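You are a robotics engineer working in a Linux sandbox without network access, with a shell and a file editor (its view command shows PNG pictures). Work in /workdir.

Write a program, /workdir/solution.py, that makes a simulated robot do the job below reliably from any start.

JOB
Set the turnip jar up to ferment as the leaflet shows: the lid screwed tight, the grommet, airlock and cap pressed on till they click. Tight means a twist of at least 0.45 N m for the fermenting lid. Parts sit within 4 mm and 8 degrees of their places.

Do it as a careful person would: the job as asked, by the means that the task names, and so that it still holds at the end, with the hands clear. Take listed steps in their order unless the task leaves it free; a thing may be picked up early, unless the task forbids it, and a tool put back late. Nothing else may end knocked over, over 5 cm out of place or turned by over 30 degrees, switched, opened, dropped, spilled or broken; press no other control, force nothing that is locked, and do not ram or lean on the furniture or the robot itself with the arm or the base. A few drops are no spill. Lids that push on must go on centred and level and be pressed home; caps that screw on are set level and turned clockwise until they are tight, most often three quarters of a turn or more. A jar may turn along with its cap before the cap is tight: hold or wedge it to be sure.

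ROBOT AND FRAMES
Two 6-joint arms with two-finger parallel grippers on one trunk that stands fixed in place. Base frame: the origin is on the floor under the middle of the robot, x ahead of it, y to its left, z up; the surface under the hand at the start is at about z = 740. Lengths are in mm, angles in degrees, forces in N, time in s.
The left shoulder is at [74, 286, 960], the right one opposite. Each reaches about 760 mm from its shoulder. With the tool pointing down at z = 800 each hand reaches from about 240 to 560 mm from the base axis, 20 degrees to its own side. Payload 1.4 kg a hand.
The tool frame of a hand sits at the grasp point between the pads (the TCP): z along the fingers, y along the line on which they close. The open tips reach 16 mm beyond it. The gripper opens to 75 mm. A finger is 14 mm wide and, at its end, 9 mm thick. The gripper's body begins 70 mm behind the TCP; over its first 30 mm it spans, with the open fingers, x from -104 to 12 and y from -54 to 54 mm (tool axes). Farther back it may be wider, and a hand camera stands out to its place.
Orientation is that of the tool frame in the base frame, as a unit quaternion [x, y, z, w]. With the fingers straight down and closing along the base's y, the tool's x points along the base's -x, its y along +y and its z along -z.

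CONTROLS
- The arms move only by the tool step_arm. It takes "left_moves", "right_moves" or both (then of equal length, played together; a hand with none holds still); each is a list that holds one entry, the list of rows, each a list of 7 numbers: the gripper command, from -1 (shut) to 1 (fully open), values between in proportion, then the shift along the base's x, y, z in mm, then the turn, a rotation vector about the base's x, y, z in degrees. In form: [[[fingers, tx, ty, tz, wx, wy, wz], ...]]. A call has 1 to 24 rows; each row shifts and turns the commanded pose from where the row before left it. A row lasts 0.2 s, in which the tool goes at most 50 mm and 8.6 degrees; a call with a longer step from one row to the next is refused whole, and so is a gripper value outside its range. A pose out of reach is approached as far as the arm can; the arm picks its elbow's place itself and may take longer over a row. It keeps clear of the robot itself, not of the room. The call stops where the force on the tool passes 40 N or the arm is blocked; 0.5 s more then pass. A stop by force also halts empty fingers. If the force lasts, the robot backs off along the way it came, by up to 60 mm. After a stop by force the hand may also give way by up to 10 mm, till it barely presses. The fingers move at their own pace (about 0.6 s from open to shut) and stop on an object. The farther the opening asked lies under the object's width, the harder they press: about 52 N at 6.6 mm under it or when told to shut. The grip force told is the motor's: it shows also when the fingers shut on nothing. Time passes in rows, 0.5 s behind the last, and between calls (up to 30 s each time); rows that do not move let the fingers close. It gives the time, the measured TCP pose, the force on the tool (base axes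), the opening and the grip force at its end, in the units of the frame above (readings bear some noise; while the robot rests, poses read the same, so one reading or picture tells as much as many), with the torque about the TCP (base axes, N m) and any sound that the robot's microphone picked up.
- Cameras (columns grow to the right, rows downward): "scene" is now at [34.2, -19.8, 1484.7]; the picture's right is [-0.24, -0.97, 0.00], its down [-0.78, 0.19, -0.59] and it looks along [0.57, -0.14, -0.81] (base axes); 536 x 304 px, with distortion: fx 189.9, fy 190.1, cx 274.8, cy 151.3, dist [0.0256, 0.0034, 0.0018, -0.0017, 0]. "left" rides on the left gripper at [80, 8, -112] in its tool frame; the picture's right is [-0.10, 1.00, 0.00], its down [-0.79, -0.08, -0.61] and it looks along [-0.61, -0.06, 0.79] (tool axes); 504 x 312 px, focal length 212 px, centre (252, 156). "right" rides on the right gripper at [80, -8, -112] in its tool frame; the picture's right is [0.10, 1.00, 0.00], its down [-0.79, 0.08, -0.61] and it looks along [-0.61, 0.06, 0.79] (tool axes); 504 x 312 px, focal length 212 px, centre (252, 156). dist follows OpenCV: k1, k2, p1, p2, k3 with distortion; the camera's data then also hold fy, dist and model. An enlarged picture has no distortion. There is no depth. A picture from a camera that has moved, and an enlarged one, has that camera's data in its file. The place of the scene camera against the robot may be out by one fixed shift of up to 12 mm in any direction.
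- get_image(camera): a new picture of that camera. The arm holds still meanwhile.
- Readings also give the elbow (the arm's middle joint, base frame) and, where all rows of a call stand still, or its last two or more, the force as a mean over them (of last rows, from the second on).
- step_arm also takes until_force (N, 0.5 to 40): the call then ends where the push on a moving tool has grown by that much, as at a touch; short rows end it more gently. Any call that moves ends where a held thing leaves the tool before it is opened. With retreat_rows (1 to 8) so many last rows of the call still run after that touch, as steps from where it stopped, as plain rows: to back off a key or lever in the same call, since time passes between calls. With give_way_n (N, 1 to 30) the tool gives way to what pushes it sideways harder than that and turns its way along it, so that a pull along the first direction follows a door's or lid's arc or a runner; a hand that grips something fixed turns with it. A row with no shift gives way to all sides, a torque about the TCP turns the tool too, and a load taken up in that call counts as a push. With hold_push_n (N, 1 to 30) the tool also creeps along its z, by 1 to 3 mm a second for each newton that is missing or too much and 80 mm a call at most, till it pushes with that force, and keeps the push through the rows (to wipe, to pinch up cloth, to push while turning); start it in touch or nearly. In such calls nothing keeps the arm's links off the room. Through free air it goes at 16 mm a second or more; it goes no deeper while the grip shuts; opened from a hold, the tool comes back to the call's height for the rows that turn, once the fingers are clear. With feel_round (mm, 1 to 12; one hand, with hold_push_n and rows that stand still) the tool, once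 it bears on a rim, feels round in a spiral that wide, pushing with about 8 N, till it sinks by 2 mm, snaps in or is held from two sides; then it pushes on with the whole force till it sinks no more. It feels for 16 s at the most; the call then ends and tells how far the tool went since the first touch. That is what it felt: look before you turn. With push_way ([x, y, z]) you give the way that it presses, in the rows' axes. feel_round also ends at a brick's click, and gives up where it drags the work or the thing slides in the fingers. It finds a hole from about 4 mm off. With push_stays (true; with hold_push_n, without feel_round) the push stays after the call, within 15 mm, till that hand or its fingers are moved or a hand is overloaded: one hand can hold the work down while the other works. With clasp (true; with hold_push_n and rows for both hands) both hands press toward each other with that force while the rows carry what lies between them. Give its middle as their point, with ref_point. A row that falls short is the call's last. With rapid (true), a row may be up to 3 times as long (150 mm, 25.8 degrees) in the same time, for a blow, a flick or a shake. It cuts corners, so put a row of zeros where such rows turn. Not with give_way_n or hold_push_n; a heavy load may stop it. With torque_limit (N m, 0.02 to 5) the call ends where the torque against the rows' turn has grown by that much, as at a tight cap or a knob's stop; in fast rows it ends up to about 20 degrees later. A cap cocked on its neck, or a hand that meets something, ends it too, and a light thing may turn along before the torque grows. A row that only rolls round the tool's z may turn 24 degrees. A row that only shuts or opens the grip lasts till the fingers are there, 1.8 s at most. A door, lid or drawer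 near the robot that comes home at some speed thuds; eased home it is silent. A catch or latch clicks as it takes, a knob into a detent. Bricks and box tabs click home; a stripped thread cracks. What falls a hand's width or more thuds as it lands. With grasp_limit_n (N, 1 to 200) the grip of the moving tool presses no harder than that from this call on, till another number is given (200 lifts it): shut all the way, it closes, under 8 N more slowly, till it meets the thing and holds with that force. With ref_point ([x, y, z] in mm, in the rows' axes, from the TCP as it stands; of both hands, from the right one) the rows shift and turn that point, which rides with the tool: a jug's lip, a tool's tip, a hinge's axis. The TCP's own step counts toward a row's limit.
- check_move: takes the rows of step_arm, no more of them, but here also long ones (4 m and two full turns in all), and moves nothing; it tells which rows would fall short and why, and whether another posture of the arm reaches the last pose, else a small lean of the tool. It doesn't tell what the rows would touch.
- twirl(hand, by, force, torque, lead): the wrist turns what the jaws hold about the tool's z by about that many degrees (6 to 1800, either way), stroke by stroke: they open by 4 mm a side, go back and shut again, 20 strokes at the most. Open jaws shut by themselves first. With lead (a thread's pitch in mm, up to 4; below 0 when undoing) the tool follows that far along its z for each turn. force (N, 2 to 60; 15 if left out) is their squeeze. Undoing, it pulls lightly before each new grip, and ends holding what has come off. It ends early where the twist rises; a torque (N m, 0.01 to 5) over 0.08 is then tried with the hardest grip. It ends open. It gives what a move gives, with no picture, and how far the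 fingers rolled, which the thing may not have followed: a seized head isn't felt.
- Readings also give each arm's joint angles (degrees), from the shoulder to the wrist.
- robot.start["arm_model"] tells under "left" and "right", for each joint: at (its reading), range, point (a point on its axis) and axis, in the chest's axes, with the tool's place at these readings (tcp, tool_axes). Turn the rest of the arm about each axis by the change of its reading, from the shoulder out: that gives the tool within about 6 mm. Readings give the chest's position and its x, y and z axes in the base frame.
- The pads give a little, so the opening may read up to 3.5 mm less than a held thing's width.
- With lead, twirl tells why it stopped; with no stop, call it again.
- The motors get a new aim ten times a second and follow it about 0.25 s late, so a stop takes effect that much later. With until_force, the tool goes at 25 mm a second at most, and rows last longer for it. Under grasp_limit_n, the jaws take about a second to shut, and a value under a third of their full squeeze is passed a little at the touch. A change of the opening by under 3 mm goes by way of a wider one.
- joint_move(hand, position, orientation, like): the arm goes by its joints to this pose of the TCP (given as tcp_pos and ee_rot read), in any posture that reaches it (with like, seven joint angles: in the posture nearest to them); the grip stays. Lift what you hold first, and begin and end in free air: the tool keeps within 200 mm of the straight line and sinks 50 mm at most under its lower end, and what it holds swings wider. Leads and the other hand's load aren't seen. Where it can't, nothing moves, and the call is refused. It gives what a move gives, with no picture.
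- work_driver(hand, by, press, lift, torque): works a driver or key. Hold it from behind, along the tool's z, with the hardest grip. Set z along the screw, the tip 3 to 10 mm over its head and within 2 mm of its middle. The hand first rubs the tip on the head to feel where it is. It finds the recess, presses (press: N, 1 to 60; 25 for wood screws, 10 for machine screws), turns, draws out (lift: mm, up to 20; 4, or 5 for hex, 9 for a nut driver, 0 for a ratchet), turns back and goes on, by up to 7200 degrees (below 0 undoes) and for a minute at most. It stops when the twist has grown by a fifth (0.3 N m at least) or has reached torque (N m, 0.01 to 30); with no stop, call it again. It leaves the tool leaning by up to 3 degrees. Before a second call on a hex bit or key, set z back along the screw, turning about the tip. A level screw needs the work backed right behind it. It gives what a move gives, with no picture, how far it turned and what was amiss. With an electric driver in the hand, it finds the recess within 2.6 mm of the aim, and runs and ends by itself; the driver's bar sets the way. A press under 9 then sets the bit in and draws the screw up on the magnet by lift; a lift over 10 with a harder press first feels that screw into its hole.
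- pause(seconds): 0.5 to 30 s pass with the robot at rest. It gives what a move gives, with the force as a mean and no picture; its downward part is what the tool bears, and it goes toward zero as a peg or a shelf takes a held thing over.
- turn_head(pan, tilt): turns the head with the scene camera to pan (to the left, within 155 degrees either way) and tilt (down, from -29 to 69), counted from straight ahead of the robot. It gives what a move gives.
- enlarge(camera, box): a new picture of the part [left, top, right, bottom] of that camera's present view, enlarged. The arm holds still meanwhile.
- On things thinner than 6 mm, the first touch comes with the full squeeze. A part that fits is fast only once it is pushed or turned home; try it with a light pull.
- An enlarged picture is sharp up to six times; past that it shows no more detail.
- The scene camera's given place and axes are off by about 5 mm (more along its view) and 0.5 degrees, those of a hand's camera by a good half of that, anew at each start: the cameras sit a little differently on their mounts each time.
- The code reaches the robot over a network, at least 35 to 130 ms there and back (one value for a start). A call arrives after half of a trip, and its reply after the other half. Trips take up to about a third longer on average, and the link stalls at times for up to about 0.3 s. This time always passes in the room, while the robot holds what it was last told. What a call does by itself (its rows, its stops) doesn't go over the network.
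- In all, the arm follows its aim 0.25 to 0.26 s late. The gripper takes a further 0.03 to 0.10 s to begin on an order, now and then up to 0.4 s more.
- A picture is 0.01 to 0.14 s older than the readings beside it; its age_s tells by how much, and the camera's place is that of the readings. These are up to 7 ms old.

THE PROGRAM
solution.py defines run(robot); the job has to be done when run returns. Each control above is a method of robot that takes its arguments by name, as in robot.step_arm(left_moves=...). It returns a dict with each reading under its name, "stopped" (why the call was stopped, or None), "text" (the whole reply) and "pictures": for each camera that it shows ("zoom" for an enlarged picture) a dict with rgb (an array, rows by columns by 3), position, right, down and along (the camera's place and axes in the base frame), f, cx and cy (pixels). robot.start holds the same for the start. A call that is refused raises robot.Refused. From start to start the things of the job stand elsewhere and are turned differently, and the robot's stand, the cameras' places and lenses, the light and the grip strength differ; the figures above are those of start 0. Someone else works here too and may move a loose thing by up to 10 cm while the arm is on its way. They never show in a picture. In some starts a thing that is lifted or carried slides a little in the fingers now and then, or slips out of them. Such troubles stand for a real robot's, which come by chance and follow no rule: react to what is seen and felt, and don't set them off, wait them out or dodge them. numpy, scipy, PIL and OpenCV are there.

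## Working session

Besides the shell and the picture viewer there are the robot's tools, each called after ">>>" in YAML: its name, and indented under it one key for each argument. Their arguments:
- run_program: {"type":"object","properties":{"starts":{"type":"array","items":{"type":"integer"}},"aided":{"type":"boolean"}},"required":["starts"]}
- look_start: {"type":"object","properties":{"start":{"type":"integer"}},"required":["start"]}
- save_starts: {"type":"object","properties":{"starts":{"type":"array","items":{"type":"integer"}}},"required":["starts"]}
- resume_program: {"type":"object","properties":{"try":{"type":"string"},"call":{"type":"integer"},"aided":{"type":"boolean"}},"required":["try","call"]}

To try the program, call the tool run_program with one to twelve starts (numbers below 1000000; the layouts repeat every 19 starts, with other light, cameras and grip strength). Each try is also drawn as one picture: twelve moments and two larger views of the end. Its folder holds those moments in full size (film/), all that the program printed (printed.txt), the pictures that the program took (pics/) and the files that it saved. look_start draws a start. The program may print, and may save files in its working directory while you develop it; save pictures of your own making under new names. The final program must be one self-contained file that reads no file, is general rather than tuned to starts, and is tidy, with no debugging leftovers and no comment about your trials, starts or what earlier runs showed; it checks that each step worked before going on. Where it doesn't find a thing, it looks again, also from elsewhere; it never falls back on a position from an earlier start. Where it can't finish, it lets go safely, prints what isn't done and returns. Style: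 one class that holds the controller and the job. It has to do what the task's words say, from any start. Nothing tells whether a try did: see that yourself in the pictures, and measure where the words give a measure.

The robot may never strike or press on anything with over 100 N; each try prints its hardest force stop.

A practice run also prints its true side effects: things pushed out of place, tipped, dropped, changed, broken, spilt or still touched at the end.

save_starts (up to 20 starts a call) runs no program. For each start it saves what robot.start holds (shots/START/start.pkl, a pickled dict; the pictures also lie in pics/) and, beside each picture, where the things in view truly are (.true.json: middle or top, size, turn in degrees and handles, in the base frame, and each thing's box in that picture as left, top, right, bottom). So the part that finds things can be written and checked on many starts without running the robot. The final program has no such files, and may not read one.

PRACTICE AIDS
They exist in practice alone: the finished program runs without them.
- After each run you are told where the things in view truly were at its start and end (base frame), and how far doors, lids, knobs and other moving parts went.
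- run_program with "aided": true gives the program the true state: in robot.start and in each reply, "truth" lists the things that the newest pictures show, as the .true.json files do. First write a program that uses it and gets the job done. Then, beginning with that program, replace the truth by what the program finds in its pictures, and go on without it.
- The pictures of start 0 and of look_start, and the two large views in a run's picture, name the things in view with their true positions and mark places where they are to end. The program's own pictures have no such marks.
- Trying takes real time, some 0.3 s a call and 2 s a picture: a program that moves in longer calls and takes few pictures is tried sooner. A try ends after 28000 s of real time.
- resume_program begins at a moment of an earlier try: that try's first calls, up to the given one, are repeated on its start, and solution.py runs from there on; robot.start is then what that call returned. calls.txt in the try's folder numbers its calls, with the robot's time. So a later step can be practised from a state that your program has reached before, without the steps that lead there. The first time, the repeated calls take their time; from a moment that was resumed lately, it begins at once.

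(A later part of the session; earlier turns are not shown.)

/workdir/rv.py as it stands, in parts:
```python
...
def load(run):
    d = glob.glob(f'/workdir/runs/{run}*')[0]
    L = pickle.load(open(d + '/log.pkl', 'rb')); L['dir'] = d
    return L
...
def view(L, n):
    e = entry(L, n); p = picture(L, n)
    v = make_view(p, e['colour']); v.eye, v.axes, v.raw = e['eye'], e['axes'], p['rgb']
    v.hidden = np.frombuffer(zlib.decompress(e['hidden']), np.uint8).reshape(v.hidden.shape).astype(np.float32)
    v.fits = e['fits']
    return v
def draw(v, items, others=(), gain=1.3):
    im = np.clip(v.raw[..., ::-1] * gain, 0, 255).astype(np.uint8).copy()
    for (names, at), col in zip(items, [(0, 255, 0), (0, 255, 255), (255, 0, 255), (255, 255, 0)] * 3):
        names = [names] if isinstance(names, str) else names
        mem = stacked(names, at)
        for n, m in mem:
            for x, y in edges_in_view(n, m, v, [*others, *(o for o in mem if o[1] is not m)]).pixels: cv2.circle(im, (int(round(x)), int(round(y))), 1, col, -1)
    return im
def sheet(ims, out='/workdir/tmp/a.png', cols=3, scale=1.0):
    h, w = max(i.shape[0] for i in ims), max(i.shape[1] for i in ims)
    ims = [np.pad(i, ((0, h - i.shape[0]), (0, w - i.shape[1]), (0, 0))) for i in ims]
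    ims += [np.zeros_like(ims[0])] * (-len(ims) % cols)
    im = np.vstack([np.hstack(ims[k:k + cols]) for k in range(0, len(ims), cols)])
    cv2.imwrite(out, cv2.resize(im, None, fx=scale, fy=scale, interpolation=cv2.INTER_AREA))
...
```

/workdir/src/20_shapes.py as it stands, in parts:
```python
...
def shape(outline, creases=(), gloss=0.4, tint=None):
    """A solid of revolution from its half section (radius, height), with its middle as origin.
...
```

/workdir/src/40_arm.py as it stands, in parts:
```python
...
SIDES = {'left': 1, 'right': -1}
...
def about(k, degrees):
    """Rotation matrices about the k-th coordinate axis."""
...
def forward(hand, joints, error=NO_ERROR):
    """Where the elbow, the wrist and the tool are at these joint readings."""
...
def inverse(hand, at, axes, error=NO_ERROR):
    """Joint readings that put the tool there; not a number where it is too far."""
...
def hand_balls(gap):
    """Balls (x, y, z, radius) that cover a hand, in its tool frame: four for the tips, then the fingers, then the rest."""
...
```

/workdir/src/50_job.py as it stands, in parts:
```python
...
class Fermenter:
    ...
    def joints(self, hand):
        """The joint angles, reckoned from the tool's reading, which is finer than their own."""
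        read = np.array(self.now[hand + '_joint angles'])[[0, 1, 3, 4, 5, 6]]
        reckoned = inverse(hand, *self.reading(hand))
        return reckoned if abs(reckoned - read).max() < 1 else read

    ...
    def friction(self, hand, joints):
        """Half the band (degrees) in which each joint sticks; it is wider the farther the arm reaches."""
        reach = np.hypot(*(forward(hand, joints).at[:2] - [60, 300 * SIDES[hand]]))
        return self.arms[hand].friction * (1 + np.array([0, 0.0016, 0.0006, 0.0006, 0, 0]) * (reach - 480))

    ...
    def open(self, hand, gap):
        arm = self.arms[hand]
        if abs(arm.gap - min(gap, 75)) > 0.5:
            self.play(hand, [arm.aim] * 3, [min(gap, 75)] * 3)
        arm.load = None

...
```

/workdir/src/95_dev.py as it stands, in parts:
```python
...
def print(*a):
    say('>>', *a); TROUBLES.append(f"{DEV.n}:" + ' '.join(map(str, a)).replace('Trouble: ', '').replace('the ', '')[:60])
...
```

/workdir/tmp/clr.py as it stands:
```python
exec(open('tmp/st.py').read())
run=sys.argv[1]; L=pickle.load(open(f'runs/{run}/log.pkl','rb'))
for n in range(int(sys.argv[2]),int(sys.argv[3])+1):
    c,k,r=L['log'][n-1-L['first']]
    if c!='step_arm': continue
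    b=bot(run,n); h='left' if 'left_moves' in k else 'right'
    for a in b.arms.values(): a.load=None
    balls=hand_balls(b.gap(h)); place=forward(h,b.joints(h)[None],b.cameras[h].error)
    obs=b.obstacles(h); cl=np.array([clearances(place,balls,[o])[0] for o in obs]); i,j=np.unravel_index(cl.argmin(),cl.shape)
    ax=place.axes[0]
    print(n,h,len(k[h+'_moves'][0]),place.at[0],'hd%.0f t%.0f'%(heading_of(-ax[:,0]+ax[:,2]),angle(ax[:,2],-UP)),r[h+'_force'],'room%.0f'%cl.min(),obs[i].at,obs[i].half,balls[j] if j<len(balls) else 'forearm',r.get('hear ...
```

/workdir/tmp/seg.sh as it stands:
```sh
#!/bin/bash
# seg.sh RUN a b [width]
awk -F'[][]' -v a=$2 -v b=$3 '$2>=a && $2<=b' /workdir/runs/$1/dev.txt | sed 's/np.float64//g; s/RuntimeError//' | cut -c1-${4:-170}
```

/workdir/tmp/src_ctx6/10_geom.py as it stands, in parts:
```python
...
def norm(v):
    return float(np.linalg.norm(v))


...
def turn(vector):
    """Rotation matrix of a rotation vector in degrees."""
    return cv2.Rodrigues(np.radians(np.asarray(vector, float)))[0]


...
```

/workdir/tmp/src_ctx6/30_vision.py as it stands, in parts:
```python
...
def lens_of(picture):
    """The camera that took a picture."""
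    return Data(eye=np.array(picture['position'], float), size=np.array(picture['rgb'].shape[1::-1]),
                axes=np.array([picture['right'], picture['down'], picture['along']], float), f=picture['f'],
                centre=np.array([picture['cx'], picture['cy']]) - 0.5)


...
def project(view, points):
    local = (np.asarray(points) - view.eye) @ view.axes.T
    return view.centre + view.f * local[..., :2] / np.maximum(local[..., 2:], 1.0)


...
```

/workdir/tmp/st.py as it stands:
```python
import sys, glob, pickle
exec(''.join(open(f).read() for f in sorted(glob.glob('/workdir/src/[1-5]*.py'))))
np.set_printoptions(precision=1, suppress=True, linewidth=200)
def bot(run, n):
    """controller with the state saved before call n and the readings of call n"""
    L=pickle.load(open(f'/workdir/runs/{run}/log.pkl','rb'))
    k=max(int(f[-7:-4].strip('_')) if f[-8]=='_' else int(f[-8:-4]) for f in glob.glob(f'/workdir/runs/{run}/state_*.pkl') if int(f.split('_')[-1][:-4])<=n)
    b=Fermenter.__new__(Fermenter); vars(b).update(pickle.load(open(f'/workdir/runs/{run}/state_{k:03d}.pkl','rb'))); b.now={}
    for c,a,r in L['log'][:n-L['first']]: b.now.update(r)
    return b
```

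```bash
cd /workdir && cat src/10_geom.py src/20_shapes.py | head -200; cat rv.py
```

```text
import itertools
from types import SimpleNamespace as Data

import cv2
import numpy as np
from scipy.spatial.transform import Rotation

UP = np.array([0.0, 0.0, 1.0])
TABLE = 740.0
BOARD = 8.0


# ---------------------------------------------------------------- geometry

def norm(v):
    return float(np.linalg.norm(v))


def unit(v):
    v = np.asarray(v, float)
    return v / np.maximum(np.linalg.norm(v, axis=-1, keepdims=True), 1e-9)


def turn(vector):
    """Rotation matrix of a rotation vector in degrees."""
    return cv2.Rodrigues(np.radians(np.asarray(vector, float)))[0]


def turn_of(matrix):
    """Rotation vector of a rotation matrix, in degrees."""
    return np.degrees(Rotation.from_matrix(matrix).as_rotvec())


def angle(a, b):
    return float(np.degrees(np.arccos(np.clip(unit(a) @ unit(b), -1, 1))))


def swing(a, b):
    """The shortest rotation vector that takes direction a to direction b."""
    across = np.cross(unit(a), unit(b))
    return (unit(across) if norm(across) > 1e-6 else frame(a)[:, 0]) * angle(a, b)


def frame(axis):
    """A right-handed frame whose third column is the axis."""
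    z = unit(axis)
    x = np.eye(3)[0 if abs(z[0]) < 0.8 else 1]
    x = unit(x - z * (x @ z))
    return np.array([x, np.cross(z, x), z]).T


def level(heading):
    """The level unit vector with this heading in degrees."""
    return np.array([np.cos(np.radians(heading)), np.sin(np.radians(heading)), 0.0])


def heading_of(v):
    return float(np.degrees(np.arctan2(v[1], v[0])))


def wrap(degrees):
    return (degrees + 180) % 360 - 180


def ramp(x, zero, one):
    return np.clip((x - zero) / (one - zero), 0, 1)


def pose(at, axis=UP):
    """Pose of a round part: its middle, and its axis, which points up once it is fitted."""
    return Data(at=np.array(at, float), axis=unit(axis))


# ---------------------------------------------------------------- the parts

def shape(outline, creases=(), gloss=0.4, tint=None):
    """A solid of revolution from its half section (radius, height), with its middle as origin.

    Creases are the corners of the section that show as edges inside the silhouette. A clear part
    has a tint: the mix of tone channels that grows where the part lies in front of something.
    """
    section = np.array(outline, float)
    height = section[:, 1].max()
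    section[:, 1] -= height / 2
    return Data(section=section, creases=creases, gloss=gloss, tint=tint, clear=tint is not None, height=height,
                radius=section[:, 0].max())


SHAPES = {
    'jar': shape([(0, 0), (48, 0), (52, 4), (52, 118.5), (44, 130), (44, 150), (0, 150)], tint=(0, -1, -0.6)),
    'turnips': shape([(0, 0), (44.5, 0), (44.5, 94), (0, 94)]),
    'follower': shape([(0, 0), (36.2, 0), (37.5, 1.4), (37.5, 2.2), (6, 3.4), (6, 44.8), (3.9, 47.8), (0, 47.8)]),
    'weight': shape([(8.5, 0), (25.2, 0), (27, 1.7), (27, 11.6), (25.2, 13.8), (8.5, 13.8), (7, 12.4), (7, 1.4)],
                    (3, 4, 5, 6)),
    'gasket': shape([(35.2, 0), (38.2, 0), (38.4, 7), (45, 7), (45, 9.7), (35.2, 9.7)], (4, 5)),
    'lid': shape([(47.3, 0), (50, 0), (50, 19.8), (26, 19.8), (26, 35.8), (9, 35.8), (9, 17), (47.3, 17)],
                 (0, 1, 2, 3, 4, 5)),
    'grommet': shape([(5.1, 0), (6.4, 0), (8.3, 2.4), (8.3, 10.5), (13, 10.5), (13, 21.3), (6.4, 21.3), (5.3, 20.2)],
                     (0, 4, 5, 6, 7)),
    'cup': shape([(0, 0), (4.4, 0), (4.8, 1.5), (4.8, 19), (16.6, 19), (17.8, 20.6), (17.8, 68), (0, 68)], (6,),
                 tint=(0, -1, -0.4)),
    'bell': shape([(9.5, 0), (10.5, 0), (10.5, 33.1), (9.6, 34), (0, 34), (0, 32), (9.5, 32)], (0, 1, 2)),
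    'cap': shape([(19, 0), (21, 0), (21, 12.9), (20.1, 14), (0, 14), (0, 12), (19, 12)], (0, 1, 2)),
}

# Height of each part's middle over the jar's foot, once it is in its place.
SEATS = {'jar': 75.0, 'turnips': 53.0, 'follower': 122.0, 'weight': 109.0, 'gasket': 148.0, 'lid': 155.0,
         'grommet': 173.7, 'cup': 200.0, 'bell': 211.5, 'cap': 232.3}


def likeness(name, tone):
    """How much each pixel has the colour of a part, from 0 to 1.

    A tone is lightness, red over green and blue over green, as logs relative to the table top.
    """
    light, u, v = tone[..., 0], tone[..., 1], tone[..., 2]
    if name == 'turnips':
        return ramp(u, 0.15, 0.4) * ramp(v - 0.2 * u, -0.05, 0.05)
    if name == 'follower':
        return ramp(-u - v, 0.3, 0.6) * ramp(-u, 0.12, 0.25)
    if name == 'weight':
        return ramp(u + 0.6 * v, 0.06, 0.13) * ramp(u, 0.58, 0.45) * ramp(v, 0.25, 0.15) * ramp(light, -0.1, -0.25)
    if name == 'gasket':
        return ramp(u, 0.25, 0.4) * ramp(v + 0.25 * u, 0.04, -0.08)
    if name == 'cap':
        return ramp(u, 0.35, 0.6) * ramp(v - 0.35 * u, 0.07, -0.03) * ramp(v + 0.25 * u, -0.03, 0.07)
    if name == 'bell':
        return ramp(v - u, 0.4, 0.75)
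    if name == 'cup':
        return ramp(-u, 0.14, 0.22) * ramp(v, 0.0, 0.12) * ramp(light, -1.4, -1.1)
    if name == 'grommet':
        return ramp(light, -0.95, -1.35) * ramp(np.hypot(u + 0.1, v - 0.17), 0.45, 0.3)
    if name == 'lid':
        return ramp(np.hypot(u + 0.08, v - 0.14), 0.2, 0.12) * ramp(light, -0.9, -0.5)
    return ramp(-u - 0.6 * v, 0.0, 0.15)


def first_hit(body, origin, rays):
    """Distance along each ray to a solid of revolution, all in the solid's own frame."""
    (r0, z0), (r1, z1) = body.section.T[:, :, None], np.roll(body.section, -1, 0).T[:, :, None]
    z1 = np.where(abs(z1 - z0) < 1e-3, z0 + 1e-3, z1)
    slope = (r1 - r0) / (z1 - z0)
    here = r0 + slope * (origin[2] - z0)
    rate = slope * rays[:, 2]
    a = rays[:, 0] ** 2 + rays[:, 1] ** 2 - rate ** 2
    b = rays[:, :2] @ origin[:2] - here * rate
    c = origin[:2] @ origin[:2] - here ** 2
    with np.errstate(invalid='ignore', divide='ignore'):
        root = np.sqrt(b * b - a * c)
        t = np.array([(-b - root) / a, (-b + root) / a])
        share = (origin[2] + t * rays[:, 2] - z0) / (z1 - z0)
        return np.where((share >= 0) & (share <= 1) & (t > 0), t, np.inf).min((0, 1))


def hits(name, at, eye, points):
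    """Distance from the eye to a part along the rays through these points."""
    axes = frame(at.axis)
    return first_hit(SHAPES[name], (eye - at.at) @ axes, unit(points - eye) @ axes)


def contour(name, at, eye, spacing):
    """The edges that a part shows from the eye: points, outward directions, and which lie on its silhouette."""
    body, axes = SHAPES[name], frame(at.axis)
    eye = (eye - at.at) @ axes
    points, along, corner = [], [], []
    for i, ((r, z), (r1, z1)) in enumerate(zip(body.section, np.roll(body.section, -1, 0))):
        if r > 0:
            a = np.linspace(0, 2 * np.pi, max(10, int(2 * np.pi * r / spacing)), endpoint=False)
            points.append(np.stack([r * np.cos(a), r * np.sin(a), np.full_like(a, z)], 1))
            along.append(np.stack([-np.sin(a), np.cos(a), 0 * a], 1))
            corner.append(np.full(len(a), i))
        if r > 0 and r1 > 0 and z1 - z > 2.5:
            cos = (r + (r1 - r) / (z1 - z) * (eye[2] - z)) / max(np.hypot(*eye[:2]), 1e-6)
            count = int(np.ceil((z1 - z) / spacing))
            share = (np.arange(count)[:, None] + 0.5) / count
            for side in (-1, 1) if abs(cos) < 1 else ():
                a = np.arctan2(eye[1], eye[0]) + side * np.arccos(cos)
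                p0, p1 = np.array([[k * np.cos(a), k * np.sin(a), h] for k, h in ((r, z), (r1, z1))])
                points.append(p0 + share * (p1 - p0))
                along.append(np.tile(unit(p1 - p0), (count, 1)))
                corner.append(np.full(count, -1 - i))
    points, along, corner = np.vstack(points), np.vstack(along), np.concatenate(corner)
    out = unit(np.cross(along, points - eye))
    depth = np.linalg.norm(points - eye, axis=1)
    plus, minus = (first_hit(body, eye, unit(points + side * 0.12 * out - eye)) for side in (1, -1))
    silhouette = np.isinf(plus) != np.isinf(minus)
    out[np.isinf(minus)] *= -1
    in_view = np.maximum(plus, minus) > depth - 0.6
    step = np.maximum(plus, minus) > np.minimum(plus, minus) + 6
    crease = np.isin(corner, body.creases)
    keep = silhouette | (crease & (in_view | body.clear)) | (step & in_view & (np.minimum(plus, minus) > depth - 5))
    return Data(points=points[keep] @ axes.T + at.at, out=out[keep] @ axes.T, silhouette=silhouette[keep],
                corner=corner[keep])

"""Offline access to the views of a run: L=load('011'); v=view(L,n); show(L,[n,..],'tmp/a.png')"""
import glob, pickle, zlib, json, sys
import numpy as np, cv2
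for f in sorted(glob.glob('/workdir/src/[1-4]*.py')): exec(open(f).read())
np.set_printoptions(precision=1, suppress=True, linewidth=200)
def load(run):
    d = glob.glob(f'/workdir/runs/{run}*')[0]
    L = pickle.load(open(d + '/log.pkl', 'rb')); L['dir'] = d
    return L
def j_age(L, f): return dict(L['files'])[f].get('age_s', 0)
def picture(L, n):
    c, k, r = L['log'][n - 1 - L['first']]
    name = 'zoom' if c == 'enlarge' else k['camera']
    p = dict(r['pictures'][name])
    if 'files' not in L: L['files'] = [(f[:-5], json.load(open(f))) for f in sorted(glob.glob(L['dir'] + '/pics/*.json'))]
    same = [f for f, j in L['files'] if f.endswith(name) and abs(j['cx'] - p['cx']) < 0.11 and abs(j['cy'] - p['cy']) < 0.11 and abs(j['f'] - p['f']) < 0.11 and norm(np.array(j['position']) - p['position']) < 0.2]
    f = min(same, key=lambda f: abs(j_age(L, f) - p.get('age_s', 0)) * 1000 + abs(int(f.split('/')[-1][:3]) - n) * 0.01)
    p['rgb'] = cv2.imread(f + '.png')[..., ::-1].copy()
    return p
def entry(L, n): return [v for v in L['views'] if v['n'] == n][0]
def view(L, n):
    e = entry(L, n); p = picture(L, n)
    v = make_view(p, e['colour']); v.eye, v.axes, v.raw = e['eye'], e['axes'], p['rgb']
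    v.hidden = np.frombuffer(zlib.decompress(e['hidden']), np.uint8).reshape(v.hidden.shape).astype(np.float32)
    v.fits = e['fits']
    return v
def draw(v, items, others=(), gain=1.3):
    im = np.clip(v.raw[..., ::-1] * gain, 0, 255).astype(np.uint8).copy()
    for (names, at), col in zip(items, [(0, 255, 0), (0, 255, 255), (255, 0, 255), (255, 255, 0)] * 3):
        names = [names] if isinstance(names, str) else names
        mem = stacked(names, at)
        for n, m in mem:
            for x, y in edges_in_view(n, m, v, [*others, *(o for o in mem if o[1] is not m)]).pixels: cv2.circle(im, (int(round(x)), int(round(y))), 1, col, -1)
    return im
def sheet(ims, out='/workdir/tmp/a.png', cols=3, scale=1.0):
    h, w = max(i.shape[0] for i in ims), max(i.shape[1] for i in ims)
    ims = [np.pad(i, ((0, h - i.shape[0]), (0, w - i.shape[1]), (0, 0))) for i in ims]
    ims += [np.zeros_like(ims[0])] * (-len(ims) % cols)
    im = np.vstack([np.hstack(ims[k:k + cols]) for k in range(0, len(ims), cols)])
    cv2.imwrite(out, cv2.resize(im, None, fx=scale, fy=scale, interpolation=cv2.INTER_AREA))
def show(L, ns, cols=3, scale=None):
    ims = []
    for n in ns:
        try:
            v = view(L, n)
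            last = {}
            for names, start, others, a, r in v.fits: last[str(names)] = (names, r, others)
            im = draw(v, [(a, b) for a, b, _ in last.values()], list(last.values())[-1][2] if last else ())
            txt = ' '.join('%s %.2f' % (a, b.score) for a, b, _ in last.values())
        except IndexError:
            im, txt = picture(L, n)['rgb'][..., ::-1].copy(), ''
        cv2.putText(im, f'{n} {txt}', (4, 16), 0, 0.55, (255, 255, 255), 2); ims.append(im)
    sheet(ims, cols=min(cols, len(ims)), scale=scale or min(1, 1400 / (ims[0].shape[1] * min(cols, len(ims)))))
if __name__ == '__main__':
    show(load(sys.argv[1]), [int(a) for a in sys.argv[2:]])
```

```bash
cd /workdir && cat > tmp/hv2.py <<'E'
exec(open('tmp/st.py').read())
ims=[]
for p,q in pickle.load(open('runs/034_start0/hand.pkl','rb')):
    lens=lens_of(p); t=forward('left',q); im=np.clip((p['rgb'][...,::-1]/255.)**0.6*255,0,255).astype(np.uint8).copy()
    im=cv2.resize(im,None,fx=1.25,fy=1.25); m=np.zeros(im.shape[:2],np.uint8)
    for *c,r in hand_balls(75):
        w=t.at+t.axes@c; u=project(lens,w[None])[0]*1.25; d=(w-lens.eye)@lens.axes[2]
        cv2.circle(m,tuple(int(x) for x in u),int(r*p['f']/d*1.25),255,-1)
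    cv2.drawContours(im,cv2.findContours(m,cv2.RETR_LIST,cv2.CHAIN_APPROX_NONE)[0],-1,(0,255,0),1)
    pitch=about(2,-q[0])@about(1,q[1]+q[2]+q[3]-180)
    for c,r in (((45,0,-74),38),((45,0,-35),30)):
        w=t.wrist+pitch@c; u=project(lens,w[None])[0]*1.25; d=(w-lens.eye)@lens.axes[2]
        cv2.circle(im,tuple(int(x) for x in u),int(r*p['f']/d*1.25),(0,0,255),1)
    print(q)
    ims.append(im)
while len(ims)%2: ims.append(ims[0]*0)
cv2.imwrite('tmp/a.png',np.vstack([np.hstack(ims[k:k+2]) for k in range(0,len(ims),2)]))
E
python tmp/hv2.py
```

```text
[ 49.8  21.3  63.1  63.  122.4  39.9]
[ 48.1  -7.5 134.2 -36.3 108.2   0. ]
```

View /workdir/tmp/a.png

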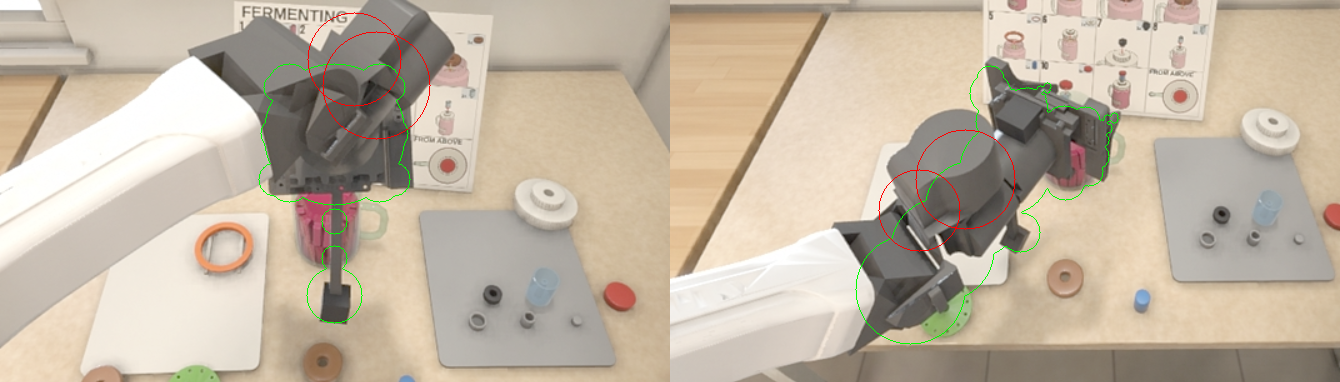

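```bash
cd /workdir && tmp/seg.sh 031_start9 445 500 170; tmp/seg.sh 031_start14 405 460 170; python rv.py 031_start9 473 474 487 488
```

```text
[448] HEARD snap [-1.2, -0.7, 4.5]
[449] press_home cup high12.8 clicks 2 [('gro', 914.0, 0), ('cup', 940.0, 0)]
[451] refit lid sc0.68/0.39 [439.1   9.2 898. ] T1.0 err[ 1.1 -4.8  3. ] T0 y104 
[451] confirm cup sc0.79/0.98 off [ 0.2 -0.4 -1. ] [439.4   8.8 942.1] T0.9 err[ 1.4 -5.2  2.1] T0 y-108 high sc0.78/0.98 [ 0.2 -0.4 -0.9]
[451] --- step 7 bell 904s cpu113
[455] vantage left [518.4  76.1 910.9]
[456] hollow 0.00 end [0. 0. 1.] at 34
[456] inspect bell sc0.93/1.00 [523.   28.  756.7] T0.0 err[ 0.  -8.  -0.3] T0 y1
[458] HEARD pop, pop [3.7, 0.8, 3.0]
[460] inspect bell sc0.98/1.00 [523.4  28.8 757.2] T0.0 err[ 0.4 -7.2  0.2] T0 y1
[460] pick bell hd-110 left L13 a0 r0 tilt55 cost3.8 to hd-40 
[464] inspect bell sc0.97/1.00 [521.9  27.3 758. ] T0.0 err[-0.1 -7.7  1. ] T0 y1
[467] grasp bell gap 19.5 [-0.6 -1.2  6.7] [6.8, -1.2, 1.5]
[469] load sc0.93/0.77 n1 gap 19.5 [18.5  0.1 18.5] phi55 [518.2  31.5 770.8] T2.4 err[ 0.2 -5.5  2.8] T2 y-2
[469] onward left L13 a0 r0 tilt55 cost1.3 to hd-40 
[473] RAISE sight_jar ('the jar is not where it was seen') sc0.38/0.85
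[473] >> Trouble: the jar is not where it was seen
[475] --- step 7 bell 961s cpu120
[484] survey cap jar [439.1   9.2 816.2] 95.0
[484] onward left L13 a0 r0 tilt55 cost1.8 to hd0 
[487] RAISE sight_jar ('the jar is not where it was seen') sc0.33/0.98
[487] >> Trouble: the jar is not where it was seen
[489] --- step 7 bell 976s cpu123
[498] survey cap jar [439.1   9.2 816.2] 95.0
[498] onward left L13 a0 r0 tilt55 cost7.9 to hd-20 STOPOVER [398.5 300.  765. ] [0. 0. 1.]
[407] inspect cup sc0.73/1.00 [354.2 -21.5 774.9] T0.0 err[ 0.2 -3.5  0.9] T0 y115
[407] pick cup hd-50 left L6 a0 r0 tilt30 cost-1.5 to hd-30 
[411] RAISE inspect ('the cup is not where it was seen') sc0.26/1.00
[411] >> Trouble: the cup is not where it was seen
[414] --- step 6 cup 830s cpu88
[423] survey cup_T87 bel_T88 cap jar [477.5  87.1 815.8] 273.0
[426] inspect cup sc0.78/1.00 [337.5  63.4 758.3] T87.1 err[-1.5  1.4  0.3] T90 y-169
[426] pick cup hd-80 left L6 a0 r0 tilt65 cost0.8 to hd-30 
[430] inspect cup sc0.68/1.00 [336.2  62.5 758.9] T86.6 err[-2.8  0.5  0.9] T90 y-169
[433] grasp cup gap 34.2 [ 1.  -1.3  0.8] [-0.1, 0.1, 0.8]
[435] load sc0.74/0.69 n6 gap 34.2 [ 8.  -0.7 11. ] phi62 [331.7  68.4 788. ] T85.1 err[-1.3  0.4  4. ] T92 y-160
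[435] onward left L6 a0 r0 tilt60 cost2.1 to hd-30 
[438] RAISE sight_jar ('the jar is not where it was seen') sc0.41/1.00
[438] >> Trouble: the jar is not where it was seen
[440] --- step 6 cup 875s cpu94
[449] survey bel_T88 cap jar [477.5  87.1 815.8] 273.0
[449] onward left L6 a0 r0 tilt60 cost2.6 to hd10 
[452] RAISE sight_jar ('the jar is not where it was seen') sc0.38/1.00
[452] >> Trouble: the jar is not where it was seen
[454] --- step 6 cup 891s cpu98Traceback (most recent call last):
  File "/workdir/rv.py", line 45, in show
    v = view(L, n)
  File "/workdir/rv.py", line 22, in view
    e = entry(L, n); p = picture(L, n)
  File "/workdir/rv.py", line 20, in entry
    def entry(L, n): return [v for v in L['views'] if v['n'] == n][0]
                            ~~~~~~~~~~~~~~~~~~~~~~~~~~~~~~~~~~~~~~^^^
IndexError: list index out of range

During handling of the above exception, another exception occurred:

Traceback (most recent call last):
  File "/workdir/rv.py", line 55, in <module>
    show(load(sys.argv[1]), [int(a) for a in sys.argv[2:]])
    ~~~~^^^^^^^^^^^^^^^^^^^^^^^^^^^^^^^^^^^^^^^^^^^^^^^^^^^
  File "/workdir/rv.py", line 51, in show
    im, txt = picture(L, n)['rgb'][..., ::-1].copy(), ''
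              ~~~~~~~^^^^^^
  File "/workdir/rv.py", line 13, in picture
    name = 'zoom' if c == 'enlarge' else k['camera']
                                         ~^^^^^^^^^^
KeyError: 'camera'
```

View /workdir/tmp/a.png

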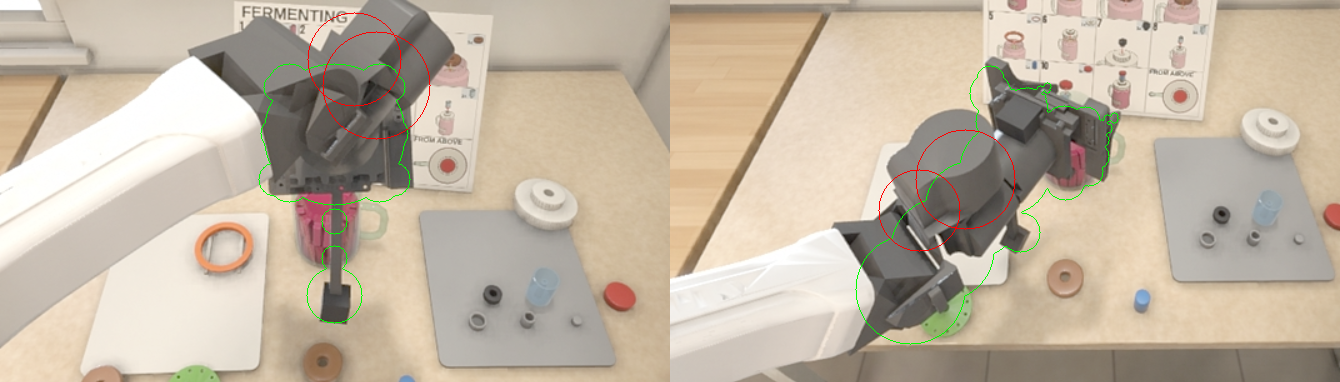

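```bash
cd /workdir && python - <<'E'
exec(open('rv.py').read().split("if __name__")[0])
L=load('031_start9'); M=load('031_start14')
ims=[]
for X,ns in ((L,(472,473,486)),(M,(437,438,451))):
    for n in ns:
        v=view(X,n); names,start,others,a,r=v.fits[-1]
        im=draw(v,[(names,r)],others); cv2.putText(im,f'{n} {names} {r.score:.2f} {r.at}',(4,16),0,0.5,(255,255,255),2); ims.append(im)
sheet(ims,scale=0.92)
def tr(X,n):
    for k in range(n,0,-1):
        t=X['log'][k-1][2].get('truth')
        if t: return k,[(x['name'].split()[-1],x['centre'],x['tilt']) for x in t if x['name'].split()[-1] in('lid','cup','grommet')]
for n in (451,456,460,472): print(tr(L,n))
E
```

```text
(451, [('lid', [438.0, 14.0, 895.0], 0), ('grommet', [438.0, 14.0, 914.0], 0), ('cup', [438.0, 14.0, 940.0], 0)])
(456, [('lid', [438.0, 14.0, 895.0], 0), ('grommet', [438.0, 14.0, 914.0], 0), ('cup', [438.0, 14.0, 940.0], 0)])
(460, [('lid', [437.0, 14.0, 895.0], 0), ('grommet', [437.0, 14.0, 915.0], 0), ('cup', [437.0, 14.0, 943.0], 0)])
(472, [('lid', [437.0, 14.0, 895.0], 0), ('grommet', [437.0, 14.0, 915.0], 0), ('cup', [437.0, 14.0, 943.0], 0)])
```

View /workdir/tmp/a.png

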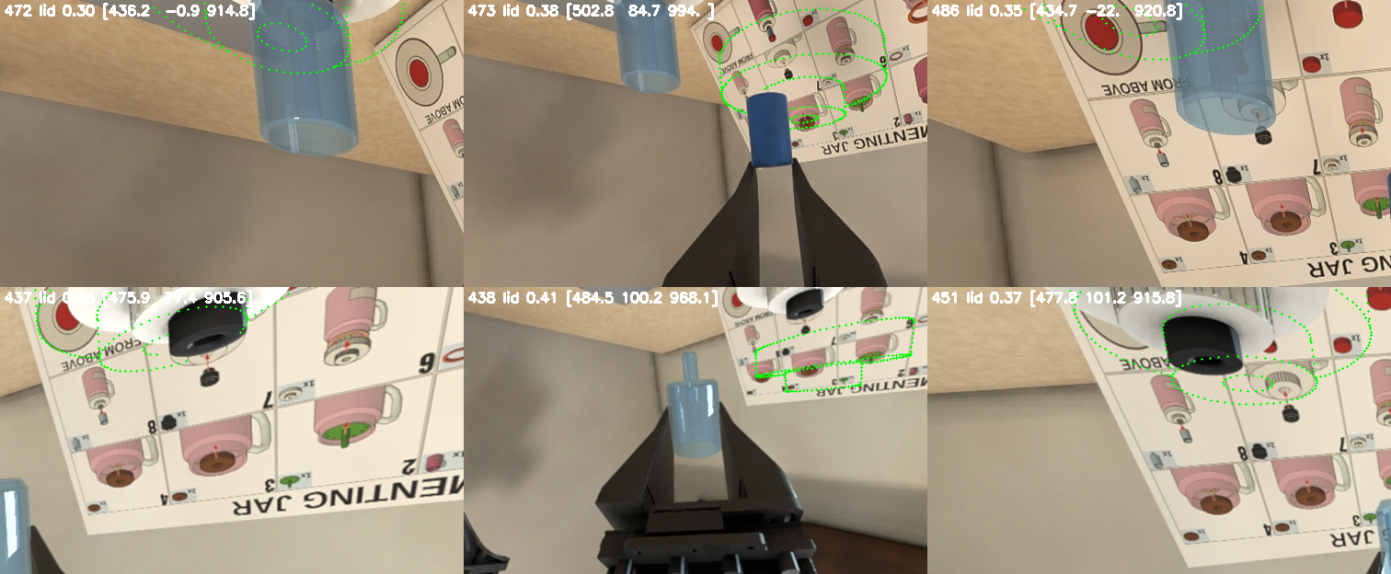

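```bash
cd /workdir && cat > tmp/track.py <<'E'
exec(open('tmp/st.py').read())
rows_=[]
for run in sys.argv[1:]:
    L=pickle.load(open(f'runs/{run}/log.pkl','rb'))['log']
    b=bot(run,len(L)); now={}; prev={}
    for n,(c,a,r) in enumerate(L):
        before=dict(now); now.update(r)
        if c!='step_arm' or not before: continue
        h='left' if 'left_moves' in a else 'right'; R=np.array(a[h+'_moves'][0])
        b.now=before; q0=b.joints(h); b.now=now; q1=b.joints(h)
        p=forward(h,q0); at,ax=p.at,p.axes; Q=[q0]
        for x in R: at=at+x[1:4]; ax=turn(x[4:])@ax; Q.append(inverse(h,at,ax))
        Q=np.array(Q); D=np.diff(Q,axis=0)
        trem=(np.sign(D[-6:,1][1:]*D[-6:,1][:-1])<=0).sum()>=2 and len(D)>8
        if prev.get(h) and not trem and len(R)<24 and abs(D.sum(0)).max()>8:
            last=D[-4:].sum(0)
            rows_.append((q1-Q[-1],last,b.friction(h,q1),forward(h,q1).at-at))
        if abs(D).max()>0.01: prev[h]=trem and abs(now[h+'_force'][2])<8
res,last,fr,d=(np.array(x) for x in zip(*rows_))
print(len(res),'end miss mm rms',np.sqrt((d**2).mean(0)),'max',abs(d).max(0),'mean',d.mean(0))
np.set_printoptions(precision=2)
for j in range(6):
    m=abs(last[:,j])>1.5; x=-res[m,j]*np.sign(last[m,j])/fr[m,j]
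    print(j,m.sum(),'short by bands: mean %.2f sd %.2f'%(x.mean(),x.std()),'band',fr[:,j].mean())
E
python tmp/track.py 031_start9 031_start14 031_start18 031_start0
```

```text
65 end miss mm rms [ 4.5  2.1 10.9] max [ 9.4  8.  30.2] mean [-1.5  0.1 -7.3]
0 2 short by bands: mean 1.19 sd 0.08 band 0.45740487029915766
1 32 short by bands: mean 1.13 sd 0.30 band 1.4551494209112057
2 58 short by bands: mean 0.82 sd 0.94 band 1.262363415578303
3 65 short by bands: mean 1.06 sd 0.82 band 1.1757064590711948
4 1 short by bands: mean 2.67 sd 0.00 band 0.9212522720263521
5 3 short by bands: mean 2.09 sd 1.48 band 0.8645331693825303
```

```bash
cd /workdir && cat > tmp/track2.py <<'E'
exec(open('tmp/st.py').read())
rows_=[]
for run in sys.argv[1:]:
    L=pickle.load(open(f'runs/{run}/log.pkl','rb'))['log']
    for f in sorted(glob.glob(f'runs/{run}/state_*.pkl'))[1:]:
        n0=int(f.split('_')[-1][:-4]); b=bot(run,n0); P={h:forward(h,b.arms[h].aim) for h in SIDES}; sign={h:np.zeros(6) for h in SIDES}
        for c,a,r in L[n0:n0+25]:
            b.now.update(r)
            if c!='step_arm': continue
            h='left' if 'left_moves' in a else 'right'; R=np.array(a[h+'_moves'][0])
            at,ax=P[h].at,P[h].axes; Q=[inverse(h,at,ax)]
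            for x in R: at=at+x[1:4]; ax=turn(x[4:])@ax; Q.append(inverse(h,at,ax))
            Q=np.array(Q); D=np.diff(Q,axis=0); P[h]=Data(at=at,axes=ax)
            trem=(np.sign(D[-8:,1][1:]*D[-8:,1][:-1])<0).sum()>=3 and len(D)>8
            if trem or r['stopped']: break
            if len(R)<24 and abs(D.sum(0)).max()>8:
                q1=b.joints(h); fr=b.friction(h,q1)
                # ideal friction model
                pass
                q=Q[0].copy()
                for k in Q: q=np.clip(q,k-fr,k+fr)
                mv=abs(D[-5:].sum(0))>2*fr
                ff=np.where(mv,q1+fr*np.sign(D[-5:].sum(0)),Q[-1])
                rows_.append((q1-Q[-1],D[-5:].sum(0),fr,forward(h,q1).at-at,forward(h,ff).at-at,at,b.arms[h].parked))
res,last,fr,d,e,at,pk=(np.array(x) for x in zip(*rows_))
for nm,m in (('low',at[:,2]<1050),('park',at[:,2]>1050)):
  for d_ in (d[m],e[m]): print(nm,len(d_),'miss rms',np.sqrt((d_**2).mean(0)),'min',d_.min(0),'max',d_.max(0),'mean',d_.mean(0))
np.set_printoptions(precision=2)
for j in range(6):
    m=abs(last[:,j])>2*fr[:,j]; s=np.sign(last[m,j]); A=np.c_[-s*fr[m,j],np.ones(m.sum())]; k=np.linalg.lstsq(A,res[m,j],rcond=None)[0]
    print(j,m.sum(),'bands, offset',k,'resid sd %.2f'%(res[m,j]-A@k).std(),'band %.2f'%fr[:,j].mean())
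E
python tmp/track2.py 031_start9 031_start14 031_start18 031_start0
```

```text
low 109 miss rms [ 7.8  4.7 14.2] min [-11.6 -15.  -17. ] max [41.1 11.9 65.3] mean [ 0.4 -1.2  8.9]
low 109 miss rms [ 7.1  3.1 10.5] min [-17.9 -15.5 -26. ] max [38.3  7.2 56.5] mean [-0.6 -0.8  1.4]
park 76 miss rms [ 6.5  3.2 15.2] min [ -7.5  -9.5 -13.4] max [14.7  4.8 59.8] mean [ 5.3 -0.4  7. ]
park 76 miss rms [ 3.7  3.8 14. ] min [-14.8 -17.6 -26.3] max [ 8.7 15.  55.7] mean [-0.6 -0.7  6.4]
0 154 bands, offset [1.25 0.25] resid sd 0.77 band 0.46
1 170 bands, offset [ 0.95 -0.22] resid sd 1.01 band 1.22
2 151 bands, offset [ 1.02 -0.84] resid sd 3.27 band 1.19
3 159 bands, offset [0.75 0.81] resid sd 2.33 band 1.10
4 99 bands, offset [0.93 0.08] resid sd 0.66 band 0.94
5 114 bands, offset [1.13 0.19] resid sd 0.72 band 0.89
```

```bash
cd /workdir && cat >> tmp/track2.py <<'E'
np.set_printoptions(precision=1)
for nm,m in (('low',at[:,2]<1050),('park',at[:,2]>1050)):
  for d_ in (d[m],e[m]): print(nm,'z pct',np.percentile(d_[:,2],[2,10,25,50,75,90,98]),'xy pct',np.percentile(np.hypot(d_[:,0],d_[:,1]),[50,75,90,98]))
for k in np.argsort(-abs(e[:,2]))[:12]: print(at[k],res[k],last[k],d[k])
E
python tmp/track2.py 031_start9 031_start14 031_start18 031_start0 | tail -16
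```

```text
low z pct [-13.9   1.2   4.5   9.3  12.8  14.7  51.3] xy pct [ 5.5  7.7  9.5 34.6]
low z pct [-10.9  -5.1  -2.4   0.2   2.5   5.1  48.9] xy pct [ 3.2  4.9  6.9 32.6]
park z pct [-11.4  -5.3  -1.9   6.5   9.2  14.8  52.1] xy pct [ 7.1  8.4  9.4 12.7]
park z pct [-15.1   0.6   2.1   3.9   5.5  16.   48. ] xy pct [ 2.7  4.6  7.5 15.1]
[ 319.2 -267.7  837.4] [ -2.5  -2.  -12.3  10.    1.6   0.2] [ -2.7  19.6 -18.3   8.1  -1.9  -2.6] [ 37.9 -13.8  56.7]
[ 317.  -267.5  792.6] [ -3.   -4.7 -12.1  12.5   1.2  -0.1] [  0.2   6.1   4.2 -10.1   0.1   0.1] [ 41.1 -14.7  65.3]
[ 290.  375. 1100.] [  0.2   4.9 -17.    7.8   0.3   0.2] [-13.7 -16.8  13.1   5.5  -2.   -1.2] [ 7.2  2.4 59.8]
[ 227.9 -268.   834.3] [ -7.    0.5 -14.   11.6  -2.3  -4.5] [ 11.3  -0.2  21.4 -15.4   2.8   6. ] [ 35.8 -15.   57. ]
[ 290.  375. 1100.] [  0.8   5.3 -15.2   5.6   1.   -0.4] [-13.2 -17.2  13.5   5.3  -0.1   1. ] [14.7  4.8 52.9]
[ 290.  375. 1100.] [ -0.3   4.6 -15.2   7.9  -0.1  -0.1] [-13.7 -17.4  14.3   4.5  -2.   -1.3] [ 4.   2.5 51.3]
[ 290.  375. 1100.] [ -0.1   4.3 -13.9   7.8   0.4  -0.7] [-13.2 -17.4  14.5   4.3   0.2   1.1] [ 1.6  2.8 45.4]
[ 290.  375. 1100.] [  0.8   3.3 -10.8   5.5   0.4  -0.1] [-13.1 -15.2   9.5   8.7   0.4   1. ] [ 5.2 -0.5 37.2]
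[ 290.  375. 1100.] [ 0.4 -3.8  7.  -6.6 -0.3  0.4] [  1.8 -21.5   0.8   2.8  11.5 -17.8] [  4.   -1.3 -13.4]
[ 394.3  -24.6 1050.1] [-1.3 -3.2  8.4 -7.3 -2.9 -0.4] [ 18.7  14.7 -12.6  -0.8   2.4   2.3] [  3.2  -0.2 -12. ]
[ 408.9  -37.1 1016.3] [-0.7 -2.4  5.2 -6.9 -1.7 -0.1] [-0.5  0.9  7.1 -9.4 -1.  -0. ] [ 7.5 -5.2  0.5]
[ 290.  375. 1100.] [ 0.5  1.6 -5.7  1.3  0.8 -0.3] [-13.3 -19.9  19.1   1.2  -0.2   1.2] [ 8.1  3.2 23.4]
```

```bash
cd /workdir && cat > tmp/track3.py <<'E'
exec(open('tmp/st.py').read())
for run in sys.argv[1:]:
    L=pickle.load(open(f'runs/{run}/log.pkl','rb'))['log']
    out=[]
    for f in sorted(glob.glob(f'runs/{run}/state_*.pkl'))[1:]:
        n0=int(f.split('_')[-1][:-4]); b=bot(run,n0)
        for h in SIDES:
            d=forward(h,b.joints(h)).at-forward(h,b.arms[h].aim).at
            if norm(d)>19: out.append(f'{n0}{h[0]}/{len(b.fitted)}:{d.round()}')
    print(run,' '.join(out))
E
python tmp/track3.py 031_start9 031_start14 031_start18 031_start0
```

```text
031_start9 355l/5:[ -0.  -3. -22.]
031_start14 585l/8:[ -3.   9. -26.]
031_start18 383l/5:[  7.  -5. -25.]
031_start0 337r/5:[ -2.   2. -20.] 362l/5:[ 6.  1. 59.] 388l/5:[ 2. -1. 27.] 414l/5:[-0.  1. 28.] 440l/5:[ 0.  0. 64.] 466l/5:[-0.  1. 30.] 492l/5:[-2.  1. 57.] 518l/5:[-4.  2. 51.]
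```

```bash
cd /workdir && python - <<'E'
import pickle,numpy as np
L=pickle.load(open('runs/031_start14/log.pkl','rb'))['log']
for n in range(404,413):
    c,a,r=L[n-1]
    t=[(x['centre'],x['tilt']) for x in r.get('truth') or [] if x['name'].split()[-1]=='cup']
    print(n,c,len(a.get('left_moves',[[]])[0]),r.get('left_tcp_pos'),r.get('left_finger_gap'),r.get('left_force'),r.get('heard'),t)
E
python tmp/clr.py 031_start14 406 411; tmp/seg.sh 031_start14 180 235 190; tmp/seg.sh 031_start18 565 625 190
```

```text
404 enlarge 0 None None None None [([354.0, -18.0, 774.0], 0)]
405 step_arm 3 [297.9, 375.5, 1107.8] 74.9 [1.9, 1.8, 2.1] None [([354.0, -18.0, 774.0], 0)]
406 step_arm 19 [336.1, -8.2, 892.1] 74.9 [0.0, -0.4, 2.7] None [([354.0, -18.0, 774.0], 0)]
407 enlarge 0 None None None None [([354.0, -18.0, 774.0], 0)]
408 step_arm 3 [337.1, -8.7, 890.9] 54.0 [0.0, 0.8, 1.6] None [([354.0, -18.0, 774.0], 0)]
409 step_arm 4 [345.0, -16.7, 844.8] 54.0 [-3.6, 4.2, 0.8] None [([338.0, 62.0, 759.0], 88)]
410 step_arm 13 [349.4, -23.4, 833.5] 54.0 [-0.2, 0.5, -0.2] None [([339.0, 62.0, 758.0], 90)]
411 enlarge 0 None None None None [([339.0, 62.0, 758.0], 90)]
412 step_arm 3 [349.4, -23.5, 833.6] 54.0 [-0.4, 0.1, 0.2] None [([339.0, 62.0, 758.0], 90)]
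406 left 19 [337.2  -3.7 890.5] hd-49 t32 [0.0, -0.4, 2.7] room67 [477.5  87.1 889.2] [50.   9.9] [ -5.   50.5 -45.   13. ]  
408 left 3 [338.2  -4.2 889.3] hd-49 t33 [0.0, 0.8, 1.6] room68 [355.  -21.4 774. ] [17.8 34. ] [ 3.  31.5 11.5  4.5]  
409 left 4 [345.9 -12.  843.5] hd-49 t29 [-3.6, 4.2, 0.8] room24 [355.  -21.4 774. ] [17.8 34. ] [ 3.  31.5 11.5  4.5]  
410 left 13 [350.3 -18.7 832.3] hd-50 t30 [-0.2, 0.5, -0.2] room13 [355.  -21.4 774. ] [17.8 34. ] [ 3.  31.5 11.5  4.5]  
[183] inspect lid sc0.86/1.00 [ 588.9 -277.4  763. ] T4.9 err[-0.1 -1.4  0. ] T6 y11
[186] grasp lid gap 51.1 [0.7 1.1 1.8] [-2.2, -0.2, 0.2]
[188] load sc0.85/0.88 n1 gap 51.1 [10.7  0.  18.4] phi40 [ 578.3 -277.3  783.3] T6.6 err[-0.7 -1.3  1.3] T8 y11
[188] onward right L12 a0 r0 tilt40 cost0.3 to hd40 
[190] sight gasket sc0.94/0.71 [468.7  94.  889.7] T1.2 err[-0.3  3.   1.7] T0 y-113
[193] load sc0.80/0.88 n1 gap 51.1 [10.7  0.4 18.6] phi40 [468.1  92.4 918.2] T0.5 err[0.1 0.4 2.2] T2 y60
[194] refit jar sc0.53/0.23 [470.5  93.8 816.7] T0.2 err[1.9 3.1 1.7] T0 y162 
[197]   lean 3.0 2.5 [ 0.1 -0.2  0.1] [-1.4, -0.8, 1.9] [470.6  93.5 911.1] T0.1 err[-1.4  0.5  1.1] T1 y60
[198]   lean 3.0 4.5 [-0.1  0.2  0.4] [-1.3, -0.4, 2.3] [470.4  93.9 910.5] T0.1 err[-1.6  0.9  1.5] T2 y60
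[198] enter False [-0.1  0.2 13.8] 16.0
[198] RAISE step ('the lid does not go in') sc0.53/0.23
[198] >> Trouble: the lid does not go in
[200] --- step 4 lid 377s cpu52
[210] survey gro cup bel_T88 cap jar [470.5  93.8 816.7] 5.0
[210] onward right L12 a0 r0 tilt40 cost0.9 to hd80 
[212] sight gasket sc0.84/0.69 [468.2  95.3 889.2] T1.1 err[-0.8  4.3  1.2] T0 y-113
[215] load sc0.81/0.87 n1 gap 50.9 [10.   0.9 18.6] phi41 [468.1  96.  919.1] T1.3 err[-0.9  1.   2.1] T2 y100
[216] refit jar sc0.80/0.22 [468.6  92.8 817.8] T0.4 err[0.  2.2 2.8] T0 y162 
[218] enter True [-0.3  0.6  8.1] 16.0
[220]   lean 4.0  [-1.1 -1.6 -2.7] [-4.3, -3.7, 0.6] [467.5  91.  901.5] T0.6 err[-1.5  1.   0.5] T0 y101
[224] refit jar sc0.00/0.00 [468.6  92.8 817.8] T0.0 err[0.  2.2 2.8] T0 y162 
[224] confirm lid sc0.80/0.73 off [-0.4 -0.7  3.4] [468.2  92.1 901.1] T0.9 err[-0.8  2.1  0.1] T0 y101 high sc0.36/0.86 [-0.5 -1.  19.9]
[224] --- step 5 grommet 425s cpu65
[228] refit lid sc0.85/1.00 [467.5  91.5 902. ] T0.8 err[-1.5  1.5  1. ] T0 y101 
[230] grasp lid gap 50.8 [ 0.7 -0.2 -0.4] [1.0, 1.4, -0.2]
[581] press_home cap high1.8 clicks 2 [('gro', 914.0, 0), ('cup', 940.0, 0), ('cap', 973.0, 2)]
[583] refit cup sc0.93/0.20 [410.9 -37.7 938.7] T0.8 err[ 1.9 -5.7 -1.3] T0 y72 
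[583] RAISE confirm ('the cap has not gone home') sc0.93/1.00
[583] >> Trouble: the cap has not gone home
[586] --- step 8 cap 1164s cpu142
[595] survey cap jar [411.3 -35.7 813.2] 245.0
[598] inspect cap sc0.95/1.00 [410.3 -35.3 975.8] T1.0 err[ 1.3 -3.3  2.8] T0 y-70
[598] pick cap hd-40 left L2 a0 r0 tilt30 cost-1.5 to hd-40 
[602] inspect cap sc0.95/1.00 [410.4 -33.2 976.7] T1.1 err[ 1.4 -1.2  3.7] T0 y-70
[605] grasp cap gap 40.9 [-0.2 -0.4 -0.1] [-1.0, 2.6, 0.4]
[607] load sc0.95/0.69 n1 gap 40.9 [ 1.9 -0.3 10.3] phi30 [ 410.4  -33.9 1036.1] T2.4 err[ 1.4 -1.9  2.1] T2 y-70
[607] onward left L2 a0 r0 tilt30 cost0.1 to hd-40 
[609] sight lid sc0.89/0.87 [410.1 -33.4 899. ] T1.0 err[ 1.1 -1.4  4. ] T0 y15
[612] load sc0.96/0.70 n1 gap 40.9 [ 1.7 -0.6 10.4] phi30 [410.2 -37.6 999.2] T0.5 err[ 2.2 -1.6  3.2] T1 y-70
[613] refit cup sc0.71/0.81 [409.  -33.2 944.2] T2.7 err[-0.  -1.2  4.2] T0 y72 
[617] enter True [0.7 0.4 0.1] 9.0
[622] HEARD snap [2.6, -2.6, 1.7]
[625] press_home cap high1.0 clicks 3 [('gro', 914.0, 0), ('cup', 940.0, 0), ('cap', 973.0, 0)]
```

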